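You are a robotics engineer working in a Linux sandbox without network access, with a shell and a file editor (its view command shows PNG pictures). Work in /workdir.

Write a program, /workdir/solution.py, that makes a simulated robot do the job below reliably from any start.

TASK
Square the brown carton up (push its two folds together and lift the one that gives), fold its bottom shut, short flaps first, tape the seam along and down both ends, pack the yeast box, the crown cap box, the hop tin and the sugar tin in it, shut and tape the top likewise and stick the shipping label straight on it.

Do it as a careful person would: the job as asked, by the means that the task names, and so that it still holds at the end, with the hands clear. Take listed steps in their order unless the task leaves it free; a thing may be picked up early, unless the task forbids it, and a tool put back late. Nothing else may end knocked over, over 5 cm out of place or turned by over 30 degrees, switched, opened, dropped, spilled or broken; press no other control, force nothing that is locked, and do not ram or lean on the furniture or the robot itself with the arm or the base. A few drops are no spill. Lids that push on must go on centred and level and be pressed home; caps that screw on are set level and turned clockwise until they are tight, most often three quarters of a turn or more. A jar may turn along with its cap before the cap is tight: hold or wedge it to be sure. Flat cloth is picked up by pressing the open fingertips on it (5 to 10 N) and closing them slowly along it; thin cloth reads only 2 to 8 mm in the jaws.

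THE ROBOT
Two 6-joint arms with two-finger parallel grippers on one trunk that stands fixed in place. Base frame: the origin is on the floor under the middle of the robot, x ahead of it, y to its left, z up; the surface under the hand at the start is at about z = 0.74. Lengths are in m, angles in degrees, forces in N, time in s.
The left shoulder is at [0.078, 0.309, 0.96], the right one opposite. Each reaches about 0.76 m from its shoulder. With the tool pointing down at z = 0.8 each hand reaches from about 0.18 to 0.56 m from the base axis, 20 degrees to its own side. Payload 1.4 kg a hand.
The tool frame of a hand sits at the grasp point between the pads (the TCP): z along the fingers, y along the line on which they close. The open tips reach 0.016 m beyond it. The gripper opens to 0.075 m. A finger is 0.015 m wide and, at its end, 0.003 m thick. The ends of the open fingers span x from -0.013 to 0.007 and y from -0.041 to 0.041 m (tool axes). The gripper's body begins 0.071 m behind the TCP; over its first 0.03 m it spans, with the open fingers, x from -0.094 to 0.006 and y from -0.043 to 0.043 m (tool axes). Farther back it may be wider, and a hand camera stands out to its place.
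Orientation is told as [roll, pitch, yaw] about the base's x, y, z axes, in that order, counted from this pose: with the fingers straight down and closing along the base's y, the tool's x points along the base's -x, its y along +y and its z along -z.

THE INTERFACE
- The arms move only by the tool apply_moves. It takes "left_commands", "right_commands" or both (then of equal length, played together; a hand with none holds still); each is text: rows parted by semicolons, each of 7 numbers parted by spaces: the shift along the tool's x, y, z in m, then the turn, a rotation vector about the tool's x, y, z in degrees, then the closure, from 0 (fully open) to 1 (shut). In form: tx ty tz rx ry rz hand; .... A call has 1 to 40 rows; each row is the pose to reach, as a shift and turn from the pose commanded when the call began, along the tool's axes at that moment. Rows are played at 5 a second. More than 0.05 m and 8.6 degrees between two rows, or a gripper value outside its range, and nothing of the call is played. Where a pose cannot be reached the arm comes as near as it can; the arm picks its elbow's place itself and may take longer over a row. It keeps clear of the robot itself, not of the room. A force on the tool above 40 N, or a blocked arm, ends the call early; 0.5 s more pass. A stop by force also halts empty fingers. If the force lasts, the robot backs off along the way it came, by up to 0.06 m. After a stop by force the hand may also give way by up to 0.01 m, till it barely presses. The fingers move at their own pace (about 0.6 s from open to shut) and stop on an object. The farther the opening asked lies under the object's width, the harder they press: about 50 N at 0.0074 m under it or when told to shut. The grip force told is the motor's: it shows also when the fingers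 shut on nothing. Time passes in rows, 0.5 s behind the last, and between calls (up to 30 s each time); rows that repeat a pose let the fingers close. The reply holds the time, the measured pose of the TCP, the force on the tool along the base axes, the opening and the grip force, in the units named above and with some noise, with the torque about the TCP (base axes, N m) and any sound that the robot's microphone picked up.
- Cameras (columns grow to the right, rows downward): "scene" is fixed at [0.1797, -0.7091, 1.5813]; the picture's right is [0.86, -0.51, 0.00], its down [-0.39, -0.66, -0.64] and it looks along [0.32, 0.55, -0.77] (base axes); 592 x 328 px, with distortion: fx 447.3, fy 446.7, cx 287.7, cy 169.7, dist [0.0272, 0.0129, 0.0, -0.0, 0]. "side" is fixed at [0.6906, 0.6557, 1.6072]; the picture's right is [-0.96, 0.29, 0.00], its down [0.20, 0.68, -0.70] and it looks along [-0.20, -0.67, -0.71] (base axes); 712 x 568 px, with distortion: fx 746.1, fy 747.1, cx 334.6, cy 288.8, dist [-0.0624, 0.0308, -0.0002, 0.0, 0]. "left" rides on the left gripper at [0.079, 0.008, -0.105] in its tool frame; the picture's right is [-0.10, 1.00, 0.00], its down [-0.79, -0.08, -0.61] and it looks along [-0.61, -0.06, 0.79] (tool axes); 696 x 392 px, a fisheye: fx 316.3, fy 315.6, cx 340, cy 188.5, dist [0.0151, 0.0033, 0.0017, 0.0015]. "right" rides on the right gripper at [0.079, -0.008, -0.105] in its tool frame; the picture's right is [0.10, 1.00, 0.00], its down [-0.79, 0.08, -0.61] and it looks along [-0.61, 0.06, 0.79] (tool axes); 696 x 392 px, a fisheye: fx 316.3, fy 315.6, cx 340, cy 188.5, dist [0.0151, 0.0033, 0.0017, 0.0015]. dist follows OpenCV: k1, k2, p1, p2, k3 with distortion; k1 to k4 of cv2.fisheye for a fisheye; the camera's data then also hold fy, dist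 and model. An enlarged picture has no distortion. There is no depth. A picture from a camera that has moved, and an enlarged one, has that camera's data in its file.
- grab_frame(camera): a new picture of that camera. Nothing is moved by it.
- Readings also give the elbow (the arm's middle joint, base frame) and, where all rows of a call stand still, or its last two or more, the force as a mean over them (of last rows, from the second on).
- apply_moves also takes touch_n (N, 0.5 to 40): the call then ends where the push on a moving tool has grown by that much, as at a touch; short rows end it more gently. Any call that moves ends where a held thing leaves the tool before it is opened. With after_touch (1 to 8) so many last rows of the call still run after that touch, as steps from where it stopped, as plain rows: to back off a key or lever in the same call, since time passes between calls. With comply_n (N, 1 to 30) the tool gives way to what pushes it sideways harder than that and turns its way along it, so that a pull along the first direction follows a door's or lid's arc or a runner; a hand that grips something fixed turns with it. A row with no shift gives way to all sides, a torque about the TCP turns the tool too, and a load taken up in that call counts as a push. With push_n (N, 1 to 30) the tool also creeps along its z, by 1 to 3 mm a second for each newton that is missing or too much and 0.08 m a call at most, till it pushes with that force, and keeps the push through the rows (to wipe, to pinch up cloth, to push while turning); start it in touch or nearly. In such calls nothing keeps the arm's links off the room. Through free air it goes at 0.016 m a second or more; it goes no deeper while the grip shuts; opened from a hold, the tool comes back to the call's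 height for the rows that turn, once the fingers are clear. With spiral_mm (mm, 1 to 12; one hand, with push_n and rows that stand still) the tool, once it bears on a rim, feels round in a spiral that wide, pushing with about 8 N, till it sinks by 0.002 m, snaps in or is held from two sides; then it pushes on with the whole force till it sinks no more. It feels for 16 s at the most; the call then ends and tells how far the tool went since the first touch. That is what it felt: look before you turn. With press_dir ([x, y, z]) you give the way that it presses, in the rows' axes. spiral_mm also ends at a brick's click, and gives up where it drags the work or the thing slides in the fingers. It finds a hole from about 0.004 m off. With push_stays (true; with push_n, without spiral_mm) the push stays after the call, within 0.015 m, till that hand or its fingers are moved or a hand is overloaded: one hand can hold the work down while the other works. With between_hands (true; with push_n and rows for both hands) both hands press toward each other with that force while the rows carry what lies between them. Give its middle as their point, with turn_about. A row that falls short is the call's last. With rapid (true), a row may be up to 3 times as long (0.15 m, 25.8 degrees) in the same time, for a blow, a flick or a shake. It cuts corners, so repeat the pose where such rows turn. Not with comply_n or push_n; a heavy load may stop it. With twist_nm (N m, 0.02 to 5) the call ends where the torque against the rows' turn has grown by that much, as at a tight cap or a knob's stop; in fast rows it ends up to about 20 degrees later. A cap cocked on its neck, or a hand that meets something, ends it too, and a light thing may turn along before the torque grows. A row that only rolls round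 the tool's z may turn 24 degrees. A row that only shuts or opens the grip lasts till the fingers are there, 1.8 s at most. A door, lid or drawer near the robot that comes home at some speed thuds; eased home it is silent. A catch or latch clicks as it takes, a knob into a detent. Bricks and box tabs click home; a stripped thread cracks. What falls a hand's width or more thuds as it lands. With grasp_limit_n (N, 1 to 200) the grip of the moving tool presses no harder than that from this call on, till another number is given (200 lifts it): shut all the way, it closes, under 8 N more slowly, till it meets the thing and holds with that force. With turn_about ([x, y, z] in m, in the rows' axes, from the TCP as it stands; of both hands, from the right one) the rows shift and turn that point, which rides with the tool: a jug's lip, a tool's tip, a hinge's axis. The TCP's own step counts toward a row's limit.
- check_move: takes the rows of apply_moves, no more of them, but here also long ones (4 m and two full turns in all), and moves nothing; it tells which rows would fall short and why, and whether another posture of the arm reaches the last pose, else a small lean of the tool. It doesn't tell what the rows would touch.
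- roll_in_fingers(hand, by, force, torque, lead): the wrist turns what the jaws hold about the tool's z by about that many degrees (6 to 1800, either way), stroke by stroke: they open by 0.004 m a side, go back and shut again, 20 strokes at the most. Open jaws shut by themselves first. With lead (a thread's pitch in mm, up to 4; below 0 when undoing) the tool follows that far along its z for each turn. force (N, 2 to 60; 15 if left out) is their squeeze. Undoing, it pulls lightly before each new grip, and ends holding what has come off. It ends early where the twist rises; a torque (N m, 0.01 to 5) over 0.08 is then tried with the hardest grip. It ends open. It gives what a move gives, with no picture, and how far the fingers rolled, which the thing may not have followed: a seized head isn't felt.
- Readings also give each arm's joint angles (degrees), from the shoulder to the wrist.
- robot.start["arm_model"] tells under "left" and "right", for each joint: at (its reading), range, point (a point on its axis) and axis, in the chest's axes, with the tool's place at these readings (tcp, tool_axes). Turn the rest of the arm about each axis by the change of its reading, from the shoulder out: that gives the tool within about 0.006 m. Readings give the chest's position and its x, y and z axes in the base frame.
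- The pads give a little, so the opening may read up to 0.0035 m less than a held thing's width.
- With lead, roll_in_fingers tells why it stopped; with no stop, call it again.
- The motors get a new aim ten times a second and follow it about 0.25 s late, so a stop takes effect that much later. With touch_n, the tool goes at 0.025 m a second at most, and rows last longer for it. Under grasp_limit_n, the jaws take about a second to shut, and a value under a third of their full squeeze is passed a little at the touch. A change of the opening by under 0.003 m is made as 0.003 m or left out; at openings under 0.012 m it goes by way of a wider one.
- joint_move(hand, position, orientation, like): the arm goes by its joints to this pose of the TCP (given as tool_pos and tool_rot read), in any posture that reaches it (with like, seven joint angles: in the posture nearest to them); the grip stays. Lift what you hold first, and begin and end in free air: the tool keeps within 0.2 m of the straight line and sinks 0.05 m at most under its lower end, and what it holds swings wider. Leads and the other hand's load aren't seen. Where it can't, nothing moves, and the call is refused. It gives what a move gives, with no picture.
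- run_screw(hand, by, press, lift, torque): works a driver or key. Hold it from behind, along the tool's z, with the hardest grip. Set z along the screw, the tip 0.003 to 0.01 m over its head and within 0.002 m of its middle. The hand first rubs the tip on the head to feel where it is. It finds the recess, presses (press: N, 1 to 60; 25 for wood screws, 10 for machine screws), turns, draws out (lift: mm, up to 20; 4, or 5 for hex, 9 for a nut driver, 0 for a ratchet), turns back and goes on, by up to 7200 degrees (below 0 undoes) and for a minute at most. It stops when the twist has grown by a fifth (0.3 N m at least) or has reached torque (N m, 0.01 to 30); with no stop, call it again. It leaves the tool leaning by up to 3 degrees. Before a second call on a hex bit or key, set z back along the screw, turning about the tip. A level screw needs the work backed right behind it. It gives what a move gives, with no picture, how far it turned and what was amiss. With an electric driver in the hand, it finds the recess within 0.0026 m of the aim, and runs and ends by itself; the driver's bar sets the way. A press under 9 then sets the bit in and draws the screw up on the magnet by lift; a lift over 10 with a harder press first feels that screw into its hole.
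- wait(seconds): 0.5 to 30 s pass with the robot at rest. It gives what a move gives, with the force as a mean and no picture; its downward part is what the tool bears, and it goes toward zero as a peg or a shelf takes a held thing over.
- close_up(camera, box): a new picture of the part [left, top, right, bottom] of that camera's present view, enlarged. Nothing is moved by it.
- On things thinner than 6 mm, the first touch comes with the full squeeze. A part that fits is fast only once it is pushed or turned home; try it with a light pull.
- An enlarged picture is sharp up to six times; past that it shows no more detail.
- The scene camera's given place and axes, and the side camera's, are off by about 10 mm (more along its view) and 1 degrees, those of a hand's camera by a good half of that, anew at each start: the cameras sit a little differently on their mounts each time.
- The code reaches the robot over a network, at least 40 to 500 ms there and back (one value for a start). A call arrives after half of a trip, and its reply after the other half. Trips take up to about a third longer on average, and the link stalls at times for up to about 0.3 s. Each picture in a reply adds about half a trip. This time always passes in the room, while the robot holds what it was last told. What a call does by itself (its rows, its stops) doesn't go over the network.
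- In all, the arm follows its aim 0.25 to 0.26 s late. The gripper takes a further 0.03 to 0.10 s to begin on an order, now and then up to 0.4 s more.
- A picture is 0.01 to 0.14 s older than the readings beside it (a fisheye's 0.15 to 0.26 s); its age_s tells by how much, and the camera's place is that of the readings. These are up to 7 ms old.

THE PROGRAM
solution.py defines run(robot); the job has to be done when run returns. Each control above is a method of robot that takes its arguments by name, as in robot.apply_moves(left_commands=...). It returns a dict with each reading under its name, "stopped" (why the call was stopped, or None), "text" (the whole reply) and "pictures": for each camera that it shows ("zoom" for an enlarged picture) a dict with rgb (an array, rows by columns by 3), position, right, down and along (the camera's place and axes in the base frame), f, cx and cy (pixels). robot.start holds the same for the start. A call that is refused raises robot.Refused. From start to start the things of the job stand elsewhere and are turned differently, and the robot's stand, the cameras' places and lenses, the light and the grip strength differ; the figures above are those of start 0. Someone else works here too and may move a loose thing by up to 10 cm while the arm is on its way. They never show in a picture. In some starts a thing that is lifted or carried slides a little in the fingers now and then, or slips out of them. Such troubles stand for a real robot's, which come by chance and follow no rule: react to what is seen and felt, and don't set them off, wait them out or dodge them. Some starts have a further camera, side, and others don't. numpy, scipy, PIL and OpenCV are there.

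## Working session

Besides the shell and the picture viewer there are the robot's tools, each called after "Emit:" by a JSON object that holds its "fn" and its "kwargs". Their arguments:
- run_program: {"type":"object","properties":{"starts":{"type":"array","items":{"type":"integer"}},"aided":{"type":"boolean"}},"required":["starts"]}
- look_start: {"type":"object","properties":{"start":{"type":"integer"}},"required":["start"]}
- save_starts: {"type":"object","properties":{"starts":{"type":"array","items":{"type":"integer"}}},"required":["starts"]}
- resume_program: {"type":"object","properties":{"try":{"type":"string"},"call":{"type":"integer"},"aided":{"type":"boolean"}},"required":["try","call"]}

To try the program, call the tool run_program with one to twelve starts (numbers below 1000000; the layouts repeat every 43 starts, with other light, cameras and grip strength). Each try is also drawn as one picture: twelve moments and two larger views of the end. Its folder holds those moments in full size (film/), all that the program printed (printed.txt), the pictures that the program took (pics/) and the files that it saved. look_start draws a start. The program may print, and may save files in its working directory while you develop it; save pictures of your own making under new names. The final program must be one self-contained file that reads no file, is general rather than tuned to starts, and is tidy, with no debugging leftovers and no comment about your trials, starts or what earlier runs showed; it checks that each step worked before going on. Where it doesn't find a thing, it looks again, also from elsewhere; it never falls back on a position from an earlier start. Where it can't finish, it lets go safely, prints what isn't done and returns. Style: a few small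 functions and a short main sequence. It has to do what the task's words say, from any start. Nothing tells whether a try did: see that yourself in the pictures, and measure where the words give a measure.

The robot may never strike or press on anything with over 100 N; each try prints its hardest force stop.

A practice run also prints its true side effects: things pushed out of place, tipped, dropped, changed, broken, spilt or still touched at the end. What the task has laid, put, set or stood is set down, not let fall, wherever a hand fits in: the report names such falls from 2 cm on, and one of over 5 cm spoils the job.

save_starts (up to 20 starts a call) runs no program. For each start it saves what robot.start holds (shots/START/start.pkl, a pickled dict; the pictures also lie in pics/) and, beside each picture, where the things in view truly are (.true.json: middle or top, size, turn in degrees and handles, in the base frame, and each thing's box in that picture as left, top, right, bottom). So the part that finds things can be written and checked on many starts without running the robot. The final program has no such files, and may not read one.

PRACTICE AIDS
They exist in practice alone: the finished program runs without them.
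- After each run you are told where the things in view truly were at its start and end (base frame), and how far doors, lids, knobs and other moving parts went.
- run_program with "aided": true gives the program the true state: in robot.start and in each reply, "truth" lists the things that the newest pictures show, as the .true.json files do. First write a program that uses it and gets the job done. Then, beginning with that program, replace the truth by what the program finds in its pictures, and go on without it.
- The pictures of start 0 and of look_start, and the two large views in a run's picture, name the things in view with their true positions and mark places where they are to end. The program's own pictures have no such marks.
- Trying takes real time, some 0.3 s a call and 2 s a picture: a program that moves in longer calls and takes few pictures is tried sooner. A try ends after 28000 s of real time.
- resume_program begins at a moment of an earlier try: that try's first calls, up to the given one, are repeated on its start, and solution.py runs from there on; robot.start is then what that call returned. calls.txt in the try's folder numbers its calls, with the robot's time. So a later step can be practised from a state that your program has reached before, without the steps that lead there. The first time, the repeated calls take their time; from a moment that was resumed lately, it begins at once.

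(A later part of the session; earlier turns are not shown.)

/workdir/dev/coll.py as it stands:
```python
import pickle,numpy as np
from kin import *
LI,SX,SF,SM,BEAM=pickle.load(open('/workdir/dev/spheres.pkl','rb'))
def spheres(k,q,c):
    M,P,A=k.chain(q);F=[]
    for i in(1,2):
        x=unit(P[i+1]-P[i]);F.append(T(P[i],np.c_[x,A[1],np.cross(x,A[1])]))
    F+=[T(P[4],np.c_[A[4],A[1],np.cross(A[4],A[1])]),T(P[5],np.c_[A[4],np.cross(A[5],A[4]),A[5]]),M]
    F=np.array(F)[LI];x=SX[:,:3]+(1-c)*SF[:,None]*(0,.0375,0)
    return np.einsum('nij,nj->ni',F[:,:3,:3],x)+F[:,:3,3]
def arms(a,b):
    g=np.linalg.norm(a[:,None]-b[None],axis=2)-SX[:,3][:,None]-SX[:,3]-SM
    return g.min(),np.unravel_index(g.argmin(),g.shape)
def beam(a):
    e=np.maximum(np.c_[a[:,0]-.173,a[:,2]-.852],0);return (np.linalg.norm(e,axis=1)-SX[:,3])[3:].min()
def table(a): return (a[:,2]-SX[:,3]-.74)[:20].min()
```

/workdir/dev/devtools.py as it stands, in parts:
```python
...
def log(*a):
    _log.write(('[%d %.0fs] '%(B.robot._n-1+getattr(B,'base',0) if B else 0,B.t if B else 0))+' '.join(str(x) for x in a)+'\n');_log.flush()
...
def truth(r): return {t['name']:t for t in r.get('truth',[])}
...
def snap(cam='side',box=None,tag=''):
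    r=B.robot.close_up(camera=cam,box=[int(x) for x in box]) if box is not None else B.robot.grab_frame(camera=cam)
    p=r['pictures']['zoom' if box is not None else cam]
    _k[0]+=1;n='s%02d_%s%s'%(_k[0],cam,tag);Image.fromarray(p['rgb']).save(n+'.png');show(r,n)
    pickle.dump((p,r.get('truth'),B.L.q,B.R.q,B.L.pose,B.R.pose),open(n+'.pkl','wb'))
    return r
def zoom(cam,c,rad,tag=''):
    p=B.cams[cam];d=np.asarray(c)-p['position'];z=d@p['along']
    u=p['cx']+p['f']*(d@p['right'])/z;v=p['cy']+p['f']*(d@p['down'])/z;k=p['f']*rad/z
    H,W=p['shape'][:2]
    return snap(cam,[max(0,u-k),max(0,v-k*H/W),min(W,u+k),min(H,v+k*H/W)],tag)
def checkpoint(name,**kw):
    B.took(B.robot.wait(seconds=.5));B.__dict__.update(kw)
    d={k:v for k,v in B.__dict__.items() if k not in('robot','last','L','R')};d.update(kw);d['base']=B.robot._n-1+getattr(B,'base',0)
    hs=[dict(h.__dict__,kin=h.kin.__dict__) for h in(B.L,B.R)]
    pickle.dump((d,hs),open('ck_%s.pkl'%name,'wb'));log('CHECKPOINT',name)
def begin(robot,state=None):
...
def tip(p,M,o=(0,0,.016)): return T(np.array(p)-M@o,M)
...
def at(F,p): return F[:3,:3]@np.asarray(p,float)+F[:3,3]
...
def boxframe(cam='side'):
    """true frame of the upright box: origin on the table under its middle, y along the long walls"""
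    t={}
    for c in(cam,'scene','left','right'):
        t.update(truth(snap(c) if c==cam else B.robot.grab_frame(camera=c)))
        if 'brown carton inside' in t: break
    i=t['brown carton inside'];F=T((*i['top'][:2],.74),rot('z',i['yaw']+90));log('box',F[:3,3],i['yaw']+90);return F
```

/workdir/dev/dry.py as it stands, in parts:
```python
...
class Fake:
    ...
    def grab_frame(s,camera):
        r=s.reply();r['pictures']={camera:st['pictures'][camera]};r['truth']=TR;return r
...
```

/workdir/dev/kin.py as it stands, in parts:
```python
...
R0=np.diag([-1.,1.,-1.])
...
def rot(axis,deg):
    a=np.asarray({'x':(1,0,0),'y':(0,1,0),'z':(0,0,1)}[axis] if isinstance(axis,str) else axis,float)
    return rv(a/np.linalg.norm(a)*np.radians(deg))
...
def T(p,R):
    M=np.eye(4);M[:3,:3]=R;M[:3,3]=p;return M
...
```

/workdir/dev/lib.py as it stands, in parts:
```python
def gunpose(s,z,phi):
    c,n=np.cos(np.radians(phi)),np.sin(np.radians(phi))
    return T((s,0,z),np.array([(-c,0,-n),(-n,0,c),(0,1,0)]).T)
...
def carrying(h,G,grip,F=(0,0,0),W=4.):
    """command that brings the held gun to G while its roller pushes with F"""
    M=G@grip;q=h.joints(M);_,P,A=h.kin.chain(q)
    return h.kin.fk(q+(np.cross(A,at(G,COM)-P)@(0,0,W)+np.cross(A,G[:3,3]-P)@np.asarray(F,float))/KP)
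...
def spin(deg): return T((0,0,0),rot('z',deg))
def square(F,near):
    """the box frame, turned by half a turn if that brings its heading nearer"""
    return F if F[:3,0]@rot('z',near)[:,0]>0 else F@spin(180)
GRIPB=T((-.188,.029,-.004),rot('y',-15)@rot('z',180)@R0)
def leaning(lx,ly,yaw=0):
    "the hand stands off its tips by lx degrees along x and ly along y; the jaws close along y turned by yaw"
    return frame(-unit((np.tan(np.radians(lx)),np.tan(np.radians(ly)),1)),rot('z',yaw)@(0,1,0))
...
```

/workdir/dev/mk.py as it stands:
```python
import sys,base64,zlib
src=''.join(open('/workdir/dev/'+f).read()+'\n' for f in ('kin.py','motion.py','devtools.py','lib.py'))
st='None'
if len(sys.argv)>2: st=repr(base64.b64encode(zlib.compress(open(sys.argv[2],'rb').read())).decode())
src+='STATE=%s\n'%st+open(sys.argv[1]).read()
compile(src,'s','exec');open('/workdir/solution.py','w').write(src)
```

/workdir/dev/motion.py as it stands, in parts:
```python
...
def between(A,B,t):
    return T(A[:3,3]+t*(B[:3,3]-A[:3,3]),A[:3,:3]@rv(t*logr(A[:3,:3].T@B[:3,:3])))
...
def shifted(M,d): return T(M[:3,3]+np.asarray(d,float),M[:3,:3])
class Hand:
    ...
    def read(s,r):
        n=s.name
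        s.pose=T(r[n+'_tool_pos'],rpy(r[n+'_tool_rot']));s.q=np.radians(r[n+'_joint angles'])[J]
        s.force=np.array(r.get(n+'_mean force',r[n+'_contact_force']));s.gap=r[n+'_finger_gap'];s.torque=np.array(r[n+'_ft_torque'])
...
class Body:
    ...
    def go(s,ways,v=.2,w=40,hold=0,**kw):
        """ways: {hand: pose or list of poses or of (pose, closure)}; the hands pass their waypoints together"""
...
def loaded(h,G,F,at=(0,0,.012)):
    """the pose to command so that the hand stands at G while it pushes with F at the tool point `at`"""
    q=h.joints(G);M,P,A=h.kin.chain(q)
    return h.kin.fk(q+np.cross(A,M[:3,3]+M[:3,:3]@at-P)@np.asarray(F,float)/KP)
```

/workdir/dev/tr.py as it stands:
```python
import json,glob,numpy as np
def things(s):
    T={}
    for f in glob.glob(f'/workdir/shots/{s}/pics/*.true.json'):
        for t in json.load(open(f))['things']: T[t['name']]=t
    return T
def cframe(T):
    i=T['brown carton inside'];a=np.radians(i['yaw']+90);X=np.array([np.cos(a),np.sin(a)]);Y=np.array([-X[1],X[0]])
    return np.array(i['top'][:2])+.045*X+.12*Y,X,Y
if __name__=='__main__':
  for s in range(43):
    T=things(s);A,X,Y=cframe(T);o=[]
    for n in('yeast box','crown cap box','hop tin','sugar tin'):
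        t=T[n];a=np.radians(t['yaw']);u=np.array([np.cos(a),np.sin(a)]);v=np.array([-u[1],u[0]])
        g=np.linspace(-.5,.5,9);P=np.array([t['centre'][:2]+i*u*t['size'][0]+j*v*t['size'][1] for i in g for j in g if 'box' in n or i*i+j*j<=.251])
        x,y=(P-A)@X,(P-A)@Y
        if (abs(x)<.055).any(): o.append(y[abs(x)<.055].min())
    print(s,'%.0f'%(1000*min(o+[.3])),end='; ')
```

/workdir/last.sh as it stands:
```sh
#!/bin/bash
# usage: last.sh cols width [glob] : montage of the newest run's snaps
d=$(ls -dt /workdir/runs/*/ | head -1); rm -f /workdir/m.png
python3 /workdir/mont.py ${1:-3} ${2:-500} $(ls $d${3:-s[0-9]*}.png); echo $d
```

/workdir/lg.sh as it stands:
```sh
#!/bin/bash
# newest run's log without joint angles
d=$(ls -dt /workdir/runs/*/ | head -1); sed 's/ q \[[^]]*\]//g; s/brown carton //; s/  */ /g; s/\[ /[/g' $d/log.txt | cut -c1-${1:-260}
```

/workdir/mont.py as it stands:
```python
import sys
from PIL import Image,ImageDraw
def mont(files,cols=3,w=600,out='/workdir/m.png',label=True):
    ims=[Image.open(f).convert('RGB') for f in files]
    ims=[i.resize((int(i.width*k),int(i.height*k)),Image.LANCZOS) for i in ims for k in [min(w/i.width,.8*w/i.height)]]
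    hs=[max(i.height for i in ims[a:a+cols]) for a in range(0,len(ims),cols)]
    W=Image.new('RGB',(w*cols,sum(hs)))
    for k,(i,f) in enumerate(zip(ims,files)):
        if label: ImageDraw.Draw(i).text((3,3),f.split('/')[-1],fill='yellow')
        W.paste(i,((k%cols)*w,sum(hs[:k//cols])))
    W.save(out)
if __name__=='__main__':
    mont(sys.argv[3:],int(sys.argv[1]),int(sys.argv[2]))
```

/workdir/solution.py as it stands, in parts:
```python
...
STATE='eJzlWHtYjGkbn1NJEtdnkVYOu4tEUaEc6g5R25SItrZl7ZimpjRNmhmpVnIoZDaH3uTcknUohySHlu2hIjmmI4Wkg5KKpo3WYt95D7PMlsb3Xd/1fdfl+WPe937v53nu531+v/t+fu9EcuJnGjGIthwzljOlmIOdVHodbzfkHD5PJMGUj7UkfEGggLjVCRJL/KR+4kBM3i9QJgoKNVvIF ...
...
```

View /workdir/m.png

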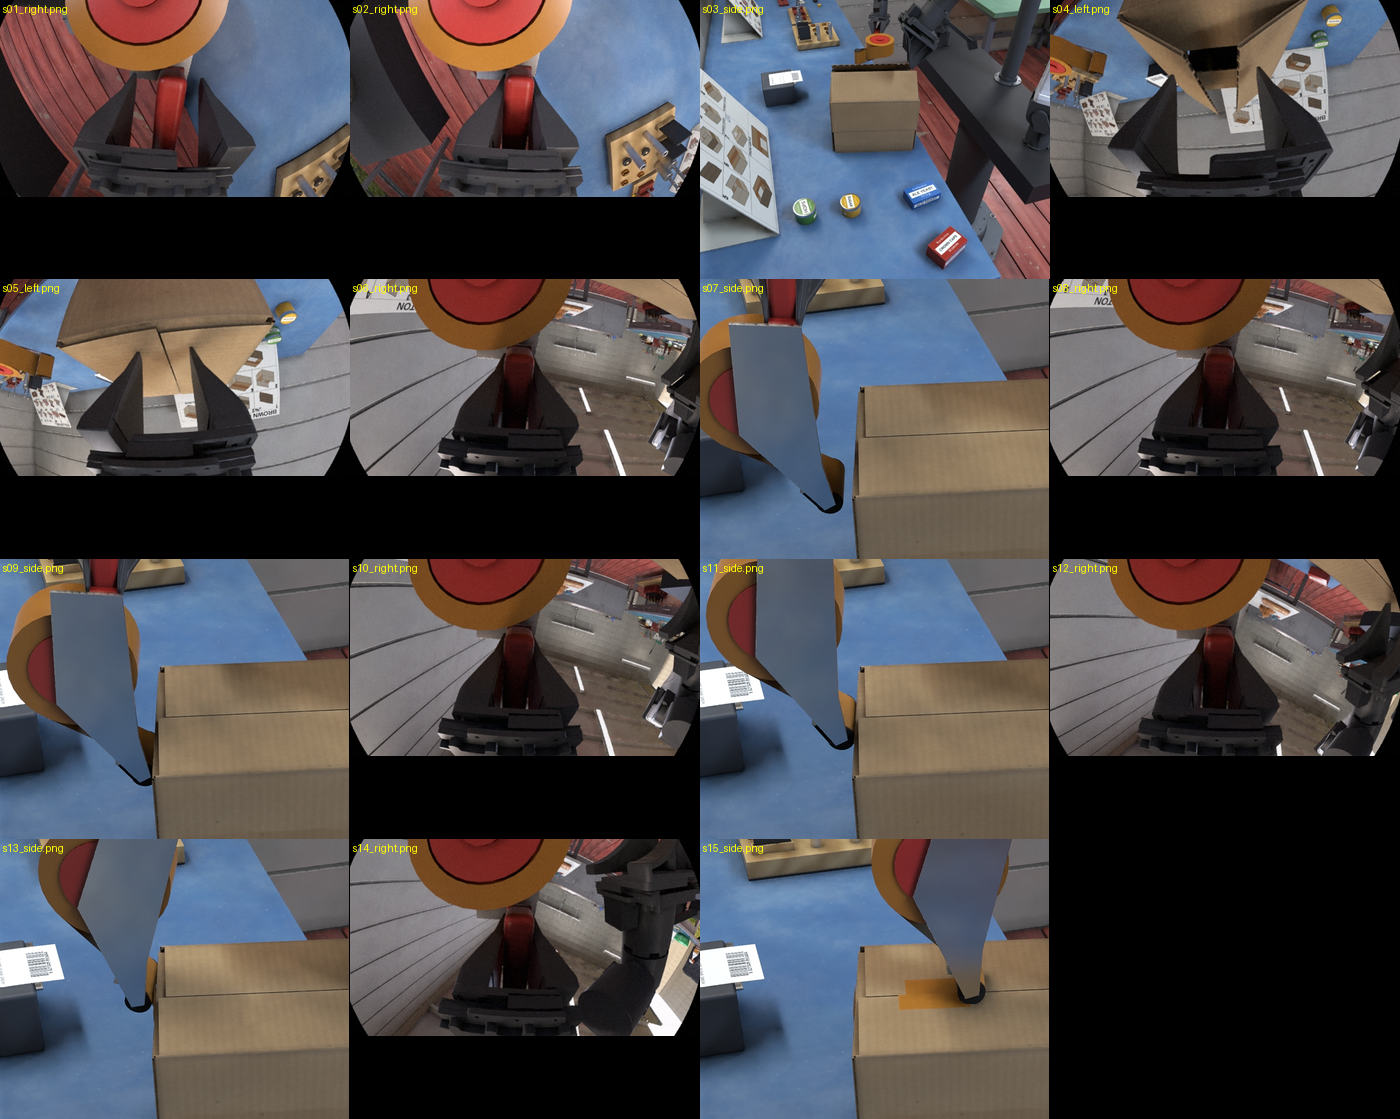

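```bash
cd /workdir; python3 -c "
from PIL import Image
for i,(n,b) in enumerate((('s09',(100,250,400,540)),('s11',(120,200,420,490)),('s13',(150,170,450,460)),('s15',(290,170,620,460)))):
    Image.open('runs/039_start12/%s_side.png'%n).crop(b).save('/tmp/c%d.png'%i)
"; python3 mont.py 4 360 /tmp/c[0-3].png; tail -22 runs/039_start12/calls.txt | cut -c1-200
```

```text
147 345.0 s apply_moves
148 345.3 s grab_frame
149 349.5 s apply_moves
150 349.7 s grab_frame
151 358.6 s apply_moves
152 359.6 s apply_moves
153 359.8 s grab_frame
154 360.2 s close_up
155 361.7 s wait
156 364.7 s apply_moves
157 364.9 s grab_frame
158 365.4 s close_up
159 368.4 s apply_moves
160 368.7 s grab_frame
161 369.1 s close_up
162 372.8 s apply_moves
163 373.0 s grab_frame
164 373.5 s close_up
165 376.5 s apply_moves
166 376.7 s grab_frame
167 377.1 s close_up
168 378.7 s wait
```

View /workdir/m.png

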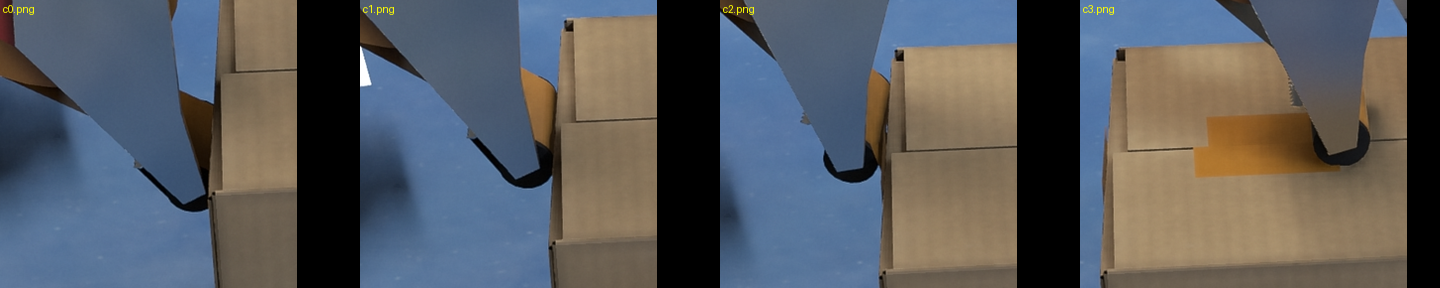

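```bash
cd /workdir/dev; cat > e17.py <<'EOF'
def run(robot):
    B=begin(robot,STATE);L,R=B.L,B.R;SHOW[:]=['red tape gun'];H=.189;F=T((.425,.021,.74),rot('z',169))
    def gun(s,z,phi,fs=0,fz=0): return carrying(R,F@gunpose(s,z,phi),GRIPB,F[:3,:3]@(fs,0,fz))
    def step(way,c,v=.04):
        B.go({R:[gun(*a) for a in way]},v=v,hold=2);G=np.linalg.inv(F)@R.pose@np.linalg.inv(GRIPB)
        t=truth(zoom('side',at(F,c),.09)).get('red tape gun')
        log('roller',G[:3,3],'phi %.0f'%np.degrees(np.arctan2(-G[2,0],-G[0,0])),'true',t and at(np.linalg.inv(F),t['centre'])+G[:3,:3]@(.141,-.046,0))
    c=(-.11,0,H-.01)
    step([(-.1365,H-.05,85,0,0),(-.1365,H-.05,85,10,0)],c)
    step([(-.1365,H-.02,85,9,2)],c)
    step([(-.1365,H-.005,82,7,3),(-.136,H+.015,80,0,4)],c)
    step([(-.125,H+.02,78,1,2),(-.105,H+.02,78,2,0)],c)
    step([(-.105,H+.0125,78,1,-8)],c)
    step([(-.03,H+.0125,72,3,-8)],(-.08,0,H))
    checkpoint('a',F=F)
    P=tip((-.03,-.06,H),leaning(15,-40,-90))
    B.go({L:[L.pose,shifted(L.pose,(0,0,.03))]},v=.05);snap('side')
    B.go({L:[(F@shifted(P,(.05,-.03,.04)),1),F@shifted(P,(0,0,.015)),F@P,loaded(L,F@P,(0,0,-10))]},v=.1,hold=1);snap('side')
    checkpoint('b')
    c=(.1,0,H-.01)
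    step([(.05,H+.0125,55,3,-8),(.11,H+.0125,42,3,-8)],(.05,0,H))
    step([(.125,H+.0125,40,3,-2),(.145,H+.01,38,3,0),(.145,H-.015,38,1,-2)],c)
    step([(.1365,H-.015,38,-7,-1),(.1365,H-.05,38,-7,-3)],c)
    checkpoint('c')
    step([(.1365,H-.05,55,-6,-1)],c)
    step([(.1365,H-.05,70,-6,-1)],c)
    step([(.16,H-.05,70,0,0),(.17,H+.03,70,0,0)],c);snap('side');zoom('scene',at(F,(0,0,H)),.2)
    checkpoint('d')
EOF
python3 mk.py e17.py ../runs/039_start12/ck_a.pkl && python3 dry.py 12 .437 0.016 75
```

```text
call 12 NEAR {'arms': (0.004, 15, (9, 23))}
call 15 NEAR {'arms': (-0.006, 11, (10, 23))}
call 17 NEAR {'arms': (-0.026, 1, (10, 23))}
dry ok: 35 calls, 57 s
```

```bash
cd /workdir/dev; sed -i 's/leaning(15,-40,-90)/leaning(15,-40,90)/' e17.py; python3 mk.py e17.py ../runs/039_start12/ck_a.pkl && python3 dry.py 12 .437 0.016 75; python3 -c "
import coll,numpy as np
np.set_printoptions(precision=3,suppress=True,linewidth=200)
for i,(l,x,f) in enumerate(zip(coll.LI,coll.SX,coll.SF)): print(i,l,x,f,end=' | ' if i%3<2 else '\n')
print(coll.SM)"
```

```text
call 12 NEAR {'arms': (0.004, 15, (9, 23))}
call 15 NEAR {'arms': (-0.006, 11, (10, 23))}
call 17 NEAR {'arms': (-0.026, 1, (10, 23))}
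dry ok: 35 calls, 56 s
0 0 [0.1  0.   0.   0.04] 0.0 | 1 0 [ 0.179  0.005 -0.001  0.045] 0.0 | 2 0 [ 0.264  0.    -0.     0.04 ] 0.0
3 1 [0.02 0.   0.04 0.04] 0.0 | 4 1 [ 0.07  -0.     0.04   0.035] 0.0 | 5 1 [0.117 0.015 0.031 0.05 ] 0.0
6 1 [0.17  0.    0.02  0.035] 0.0 | 7 1 [ 0.204 -0.011  0.008  0.047] 0.0 | 8 1 [ 0.25  -0.001 -0.002  0.063] 0.0
9 2 [-0.001 -0.002  0.002  0.053] 0.0 | 10 2 [ 0.029 -0.    -0.027  0.032] 0.0 | 11 3 [ 0.008  0.017 -0.03   0.027] 0.0
12 4 [-0.06  -0.005 -0.137  0.031] 0.0 | 13 4 [-0.048  0.001 -0.106  0.018] 0.0 | 14 4 [-0.088 -0.036 -0.067  0.015] 0.0
15 4 [-0.089  0.034 -0.072  0.017] 0.0 | 16 4 [-0.006 -0.038 -0.069  0.012] 0.0 | 17 4 [-0.019  0.033 -0.081  0.014] 0.0
18 4 [ 0.087  0.001 -0.109  0.012] 0.0 | 19 4 [ 0.033 -0.001 -0.109  0.004] 0.0 | 20 4 [-0.017  0.008  0.01   0.01 ] 1.0
21 4 [-0.004  0.002 -0.021  0.011] 1.0 | 22 4 [-0.004  0.011 -0.047  0.014] 1.0 | 23 4 [-0.05   0.032 -0.043  0.013] 1.0
24 4 [-0.072  0.016 -0.059  0.011] 1.0 | 25 4 [0.004 0.001 0.016 0.01 ] -1.0 | 26 4 [-0.011 -0.017 -0.014  0.015] -1.0
27 4 [ 0.    -0.018 -0.042  0.01 ] -1.0 | 28 4 [-0.044 -0.015 -0.056  0.009] -1.0 | 29 4 [-0.081 -0.014 -0.062  0.015] -1.0
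-0.012150093608813896
```

```bash
cd /workdir/dev; python3 - <<'EOF'
s=open('e17.py').read()
s=s.replace("(-.03,H+.0125,72,3,-8)","(-.05,H+.0125,80,3,-8)").replace("shifted(L.pose,(0,0,.03))]","shifted(L.pose,(-.015,.01,.015))]").replace("(.05,-.03,.04)","(.08,-.03,.025)")
open('e17.py','w').write(s)
EOF
python3 mk.py e17.py ../runs/039_start12/ck_a.pkl && python3 dry.py 12 .437 0.016 75
```

```text
dry ok: 35 calls, 56 s
```

Emit:
{"fn": "resume_program", "kwargs": {"try": "039_start12", "call": 155, "aided": true}}

```text
start 12: the program ran to its end; ended at 429 s after 34 calls; force stops 0; side effects: kit carton back bottom is still touched; kit gun is still touched; picture: runs/040_start12/film.png
truly, at the start (base frame, m): brown carton middle [0.48, 0.075, 0.742], turned -90.0 degrees; yeast box middle [0.378, 0.305, 0.755], turned -171.0 degrees; brown carton inside top [0.435, 0.075, 0.828], turned -90.0 degrees; crown cap box middle [0.385, 0.469, 0.76], turned -155.0 degrees; hop tin middle [0.682, 0.282, 0.76], turned -85.0 degrees; sugar tin middle [0.568, 0.294, 0.759], turned 86.0 degrees; shipping label middle [0.665, -0.28, 0.815], turned -90.0 degrees; brown carton back bottom flap middle [0.386, -0.095, 0.752], turned to 0.0 degrees (shut 90.0, open 0.0); brown carton right bottom flap middle [0.39, -0.13, 0.745], turned to -0.0 degrees (shut 90.0, open 0.0); brown carton front bottom flap middle [0.386, 0.075, 0.742], turned to 0.0 degrees (shut 90.0, open 0.0); brown carton left bottom flap middle [0.39, 0.11, 0.749], turned to 0.0 degrees (shut 90.0, open 0.0); brown carton back wall middle [0.48, -0.095, 0.752], turned to 178.0 degrees (shut 90.0, open 0.0); brown carton left wall middle [0.48, 0.11, 0.749], turned to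 2.0 degrees (shut 90.0, open 0.0); brown carton right wall middle [0.48, -0.13, 0.745], turned to 2.0 degrees (shut 90.0, open 0.0); brown carton back top flap middle [0.574, -0.095, 0.752], turned to 0.0 degrees (shut 90.0, open 0.0); brown carton left top flap middle [0.57, 0.11, 0.749], turned to 0.0 degrees (shut 90.0, open 0.0)
truly, at the end (base frame, m): brown carton middle [0.436, -0.071, 0.876], turned -3.0 degrees; yeast box middle [0.378, 0.305, 0.755], turned -171.0 degrees; brown carton inside top [0.441, 0.016, 0.921], turned -3.0 degrees; crown cap box middle [0.385, 0.469, 0.76], turned -155.0 degrees; hop tin middle [0.682, 0.282, 0.76], turned -85.0 degrees; sugar tin middle [0.568, 0.294, 0.759], turned 86.0 degrees; shipping label middle [0.665, -0.28, 0.815], turned -90.0 degrees; brown carton back bottom flap middle [0.45, 0.059, 0.927], turned to 90.3 degrees (shut 90.0, open 0.0); red tape gun middle [0.255, 0.049, 1.096], turned -21.0 degrees; brown carton back wall middle [0.453, 0.102, 0.876], turned to 92.3 degrees (shut 90.0, open 0.0); brown carton right bottom flap middle [0.523, 0.013, 0.922], turned to 91.9 degrees (shut 90.0, open 0.0); brown carton front bottom flap middle [0.438, -0.027, 0.927], turned to 90.2 degrees (shut 90.0, open 0.0); brown carton left bottom flap middle [0.366, 0.019, 0.922], turned to 91.1 degrees (shut 90.0, open 0.0); brown carton right wall middle [0.566, 0.009, 0.876], turned to 87.7 degrees (shut 90.0, open 0.0); brown carton back top flap middle [0.452, 0.098, 0.783], turned to 6.0 degrees (shut 90.0, open 0.0); brown carton left wall middle [0.323, 0.023, 0.876], turned to 87.7 degrees (shut 90.0, open 0.0)
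truly, parts that move: brown carton back bottom flap turns from 90 (shut) to 0 (open) degrees: 0 at the start, 0 to 90.3 on the way, 90.3 at the end; brown carton right bottom flap turns from 90 (shut) to 0 (open) degrees: -0 at the start, -0 to 92.1 on the way, 91.9 at the end; brown carton front bottom flap turns from 90 (shut) to 0 (open) degrees: 0 at the start, 0 to 90.3 on the way, 90.2 at the end; brown carton left bottom flap turns from 90 (shut) to 0 (open) degrees: 0 at the start, 0 to 91.2 on the way, 91.1 at the end; brown carton back wall turns from 90 (shut) to 0 (open) degrees: 178 at the start, 87.9 to 178 on the way, 92.3 at the end; brown carton left wall turns from 90 (shut) to 0 (open) degrees: 2 at the start, 2 to 92.1 on the way, 87.7 at the end; brown carton right wall turns from 90 (shut) to 0 (open) degrees: 2 at the start, 2 to 90 on the way, 87.7 at the end; brown carton back top flap turns from 90 (shut) to 0 (open) degrees: 0 at the start, 0 to 6 on the way, 6 at the end
```

```bash
cd /workdir; ./lg.sh | sed 's/; [lr]bf [0-9.]*//g; s/; [bf]tf [-0-9.]*//g; s/; [lr]w [0-9.]*//g; s/; red tape.*//' ; ./last.sh 5 280
```

```text
[155 362s] RESUMED [-0.1 -0.1 0.1] 0.0417 [-0.3 -0.1 0.3] 0.0219
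[156 366s] play 17 r [0.57 -0.004 1.063] err [68. -26. -6.] 21.0deg F [13. -1.3 -2.7] gap 0.0219
[157 366s] s01_side bbf 90.3; bw 92.3; fbf 90.3
[157 366s] roller [-0.128 0.002 0.134] phi 87 true [-0.139 0.006 0.131]
[158 369s] play 9 r [0.567 -0.004 1.104] err [59. -25. -13.] 17.6deg F [1.3 -3. -7.5] gap 0.0219 heard: rip, rip
[159 369s] s02_side bbf 90.3; bw 92.3; fbf 90.3
[159 369s] roller [-0.129 0.001 0.174] phi 86 true [-0.139 0.004 0.171]
[160 373s] play 15 r [0.552 -0. 1.157] err [0. -2. -44.] 9.0deg F [-0.9 -0.1 -4.9] gap 0.0219
[161 373s] s03_side bbf 90.3; bw 92.3; fbf 90.3
[161 373s] roller [-0.142 -0.007 0.227] phi 77 true [-0.145 -0.008 0.222]
[162 377s] play 11 r [0.505 0.01 1.136] err [-1. -4. -29.] 6.3deg F [5.1 1. -0.1] gap 0.0219
[163 377s] s04_side bbf 90.3; bw 92.3; fbf 90.3
[163 377s] roller [-0.077 0. 0.206] phi 82 true [-0.081 0.002 0.202]
[164 380s] play 11 r [0.507 0.009 1.132] err [-3. 2. 34.] 5.3deg F [-4.5 -1.3 3.2] gap 0.0219 heard: rip
[165 380s] s05_side bbf 90.3; bw 92.3; fbf 90.3
[165 380s] roller [-0.081 -0. 0.202] phi 82 true [-0.084 -0.001 0.202]
[166 383s] play 10 r [0.459 0.021 1.132] err [12. 2. 39.] 9.5deg F [5. 0.8 7. ] gap 0.0219 heard: rip, rip
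[167 383s] s06_side bbf 90.3; bw 92.3; fbf 90.3
[167 383s] roller [-0.027 -0.004 0.202] phi 83 true [-0.033 -0.003 0.202]
[168 385s] CHECKPOINT a
[169 388s] play 11 l [0.326 0.051 0.957] err [2. -1. 0.] 0.4deg F [2.8 -2.5 0.9] gap 0.0414
[170 388s] s07_side bbf 90.3; bw 92.3; fbf 90.3
[171 394s] play 22 l [0.463 0.087 0.941] err [20. -16. 41.] 8.9deg F [1.6 1.4 10.2] gap 0.0
[172 394s] s08_side bbf 90.3; bw 92.3; fbf 90.2
[173 396s] CHECKPOINT b
[174 404s] play 37 r [0.191 0.074 1.093] err [10. 5. 42.] 9.0deg F [1.2 0.6 5.2] gap 0.0219 heard: rip, rip, rip, rip
[175 404s] s09_side bbf 90.3; bw 92.3; fbf 90.2
[175 404s] roller [0.124 -0.012 0.202] phi 44 true [0.12 -0.009 0.199]
[176 409s] play 19 r [0.147 0.076 1.037] err [-5. -6. -32.] 6.0deg F [-0.2 -1.5 -3.4] gap 0.0219
[177 409s] s10_side bbf 90.3; bw 92.3; fbf 90.2
[177 409s] roller [0.158 0.006 0.153] phi 40 true [0.157 0.008 0.148]
[178 413s] play 15 r [0.176 0.061 0.995] err [-16. 0. -30.] 7.1deg F [-2.8 -1.6 -4. ] gap 0.0219
[179 413s] s11_side bbf 90.3; bw 92.3; fbf 90.2
[179 413s] roller [0.118 0.031 0.121] phi 36 true [0.119 0.034 0.117]
[180 415s] CHECKPOINT c
[181 418s] play 12 r [0.218 0.059 1.039] err [-23. 1. -46.] 10.4deg F [-3.6 0.7 -6.9] gap 0.0219 heard: snap
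[182 418s] s12_side bbf 90.3; bw 92.3; fbf 90.2
[182 418s] roller [0.12 0.016 0.133] phi 53 true [0.121 0.018 0.127]
[183 421s] play 10 r [0.257 0.056 1.072] err [-34. 4. -41.] 12.0deg F [-7.4 -1.9 -4.3] gap 0.0219
[184 421s] s13_side bbf 90.3; bw 92.3; fbf 90.2
[184 421s] roller [0.126 -0.001 0.147] phi 68 true [0.127 0.001 0.142]
[185 427s] play 21 r [0.222 0.063 1.141] err [-4. -5. -42.] 7.9deg F [-0.3 -3.6 -8.4] gap 0.0219
[186 427s] s14_side bbf 90.3; bw 92.3; fbf 90.2
[186 427s] roller [0.172 0.004 0.214] phi 70 true [0.168 0.008 0.208]
[187 427s] s15_side bbf 90.3; bw 92.3; fbf 90.2
[188 427s] s16_scene bbf 90.3; bw 92.3; fbf 90.2
[189 429s] CHECKPOINT d
/workdir/runs/040_start12/
```

View /workdir/m.png

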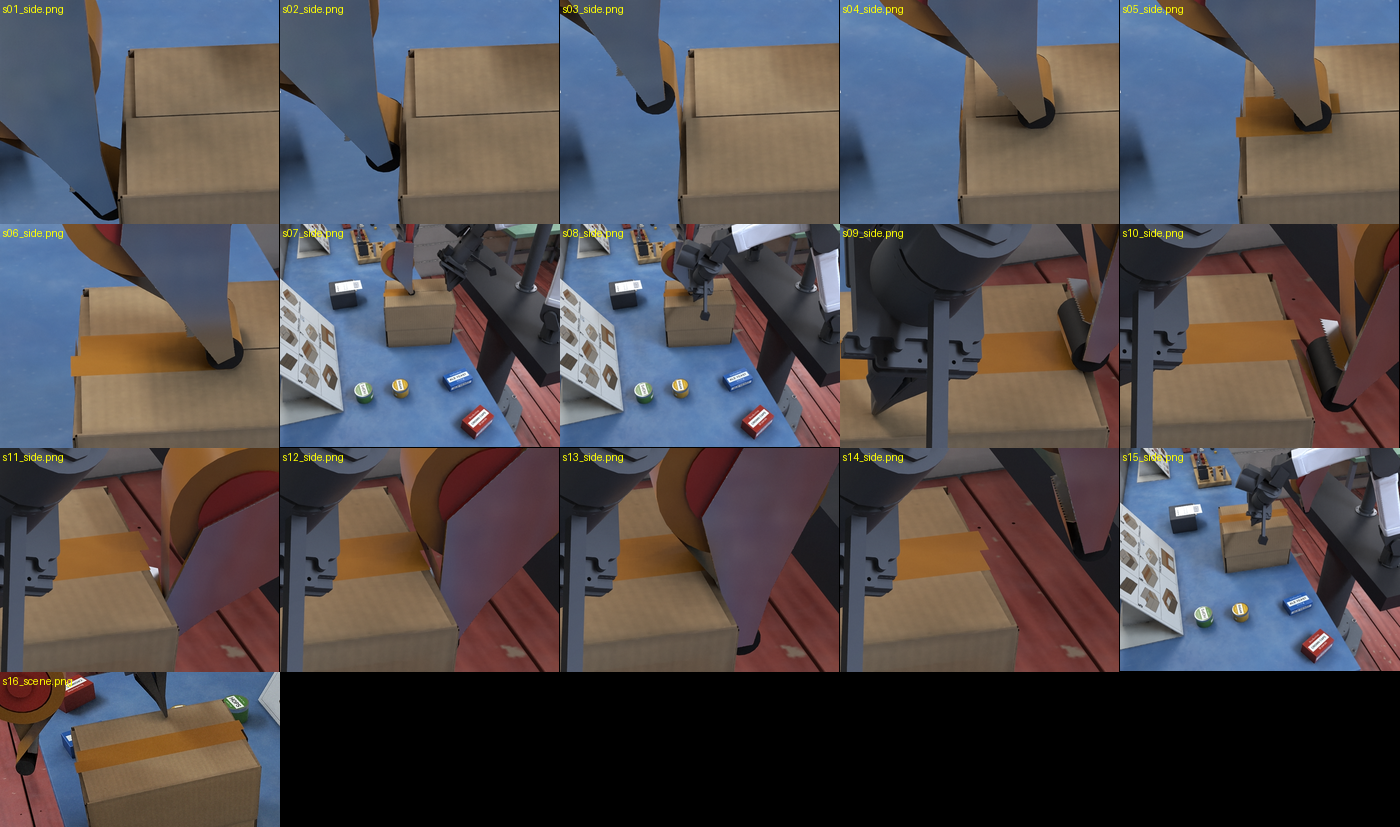

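```bash
cd /workdir/dev
cat > e18.py <<'EOF'
def run(robot):
    B=begin(robot,STATE);L,R=B.L,B.R;SHOW[:]=['red tape gun','brown carton'];H=.189;F=T((.425,.021,.74),rot('z',169))
    def gun(s,z,phi,fs=0,fz=0): return carrying(R,F@gunpose(s,z,phi),GRIPB,F[:3,:3]@(fs,0,fz))
    def step(way,c=None,v=.04):
        B.go({R:[gun(*a) for a in way]},v=v,hold=2);G=np.linalg.inv(F)@R.pose@np.linalg.inv(GRIPB)
        t=truth(zoom('side',at(F,c),.09) if c else robot.grab_frame(camera='side')).get('red tape gun')
        log('roller',G[:3,3],'phi %.0f'%np.degrees(np.arctan2(-G[2,0],-G[0,0])),'true',t and at(np.linalg.inv(F),t['centre'])+G[:3,:3]@(.141,-.046,0))
    P=tip((.02,-.062,H),leaning(10,-42,90),(.003,0,.016))
    B.go({L:[L.pose,shifted(L.pose,(-.015,.01,.015))]},v=.05)
    B.go({L:[(F@shifted(P,(.03,-.03,.025)),0),F@shifted(P,(0,0,.015)),F@P,loaded(L,F@P,(0,0,-9))]},v=.1,hold=1);snap('side')
    step([(.05,H+.0125,55,1,-8),(.105,H+.0125,42,1,-8)],v=.06)
    B.go({L:loaded(L,F@P,(0,0,-18))})
    c=(.1,0,H-.01)
    step([(.11,H+.0125,40,0,0),(.145,H+.012,38),(.145,H-.015,38)],v=.08)
    step([(.1365,H-.015,38,-10,0)],v=.06)
    step([(.1365,H-.07,38,-10,-1)],c)
    step([(.1365,H-.07,60,-6,-1)],c)
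    step([(.15,H-.07,50,0,0),(.18,H+.03,55,0,0)],v=.1)
    B.go({L:[L.pose,shifted(L.pose,(0,.02,.04))]});snap('side')
    checkpoint('a')
    G=T((.292,-.369,.769),rot('z',60))@T((.141,-.046,0),np.eye(3))
    B.go({R:[carrying(R,g,GRIPB) for g in(F@T((0,.16,0),np.eye(3))@gunpose(.1,H+.03,55),T((.42,-.22,.95),between(G,F@gunpose(0,0,55),.5)[:3,:3]),shifted(G,(0,0,.1)),shifted(G,(0,0,.02)))]},hold=1)
    B.go({R:[carrying(R,G,GRIPB),G@GRIPB]},v=.05,hold=1)
    B.go({R:[(None,.3),(None,.3),shifted(G@GRIPB,(0,0,.1)),T((.3,-.25,.95),rot('y',-25)@R0)]})
    F=square(boxframe()@spin(90),165)
    B.go({L:[(F@tip((.14,-.03,H+.04),leaning(30,-10,180)),0)]},hold=1);snap('left')
    checkpoint('b',F=F)
EOF
python3 mk.py e18.py ../runs/040_start12/ck_a.pkl && python3 dry.py 12 .437 0.016 75
```

```text
call 3 NEAR {'arms': (-0.002, 5, (10, 20))}
dry ok: 28 calls, 53 s
```

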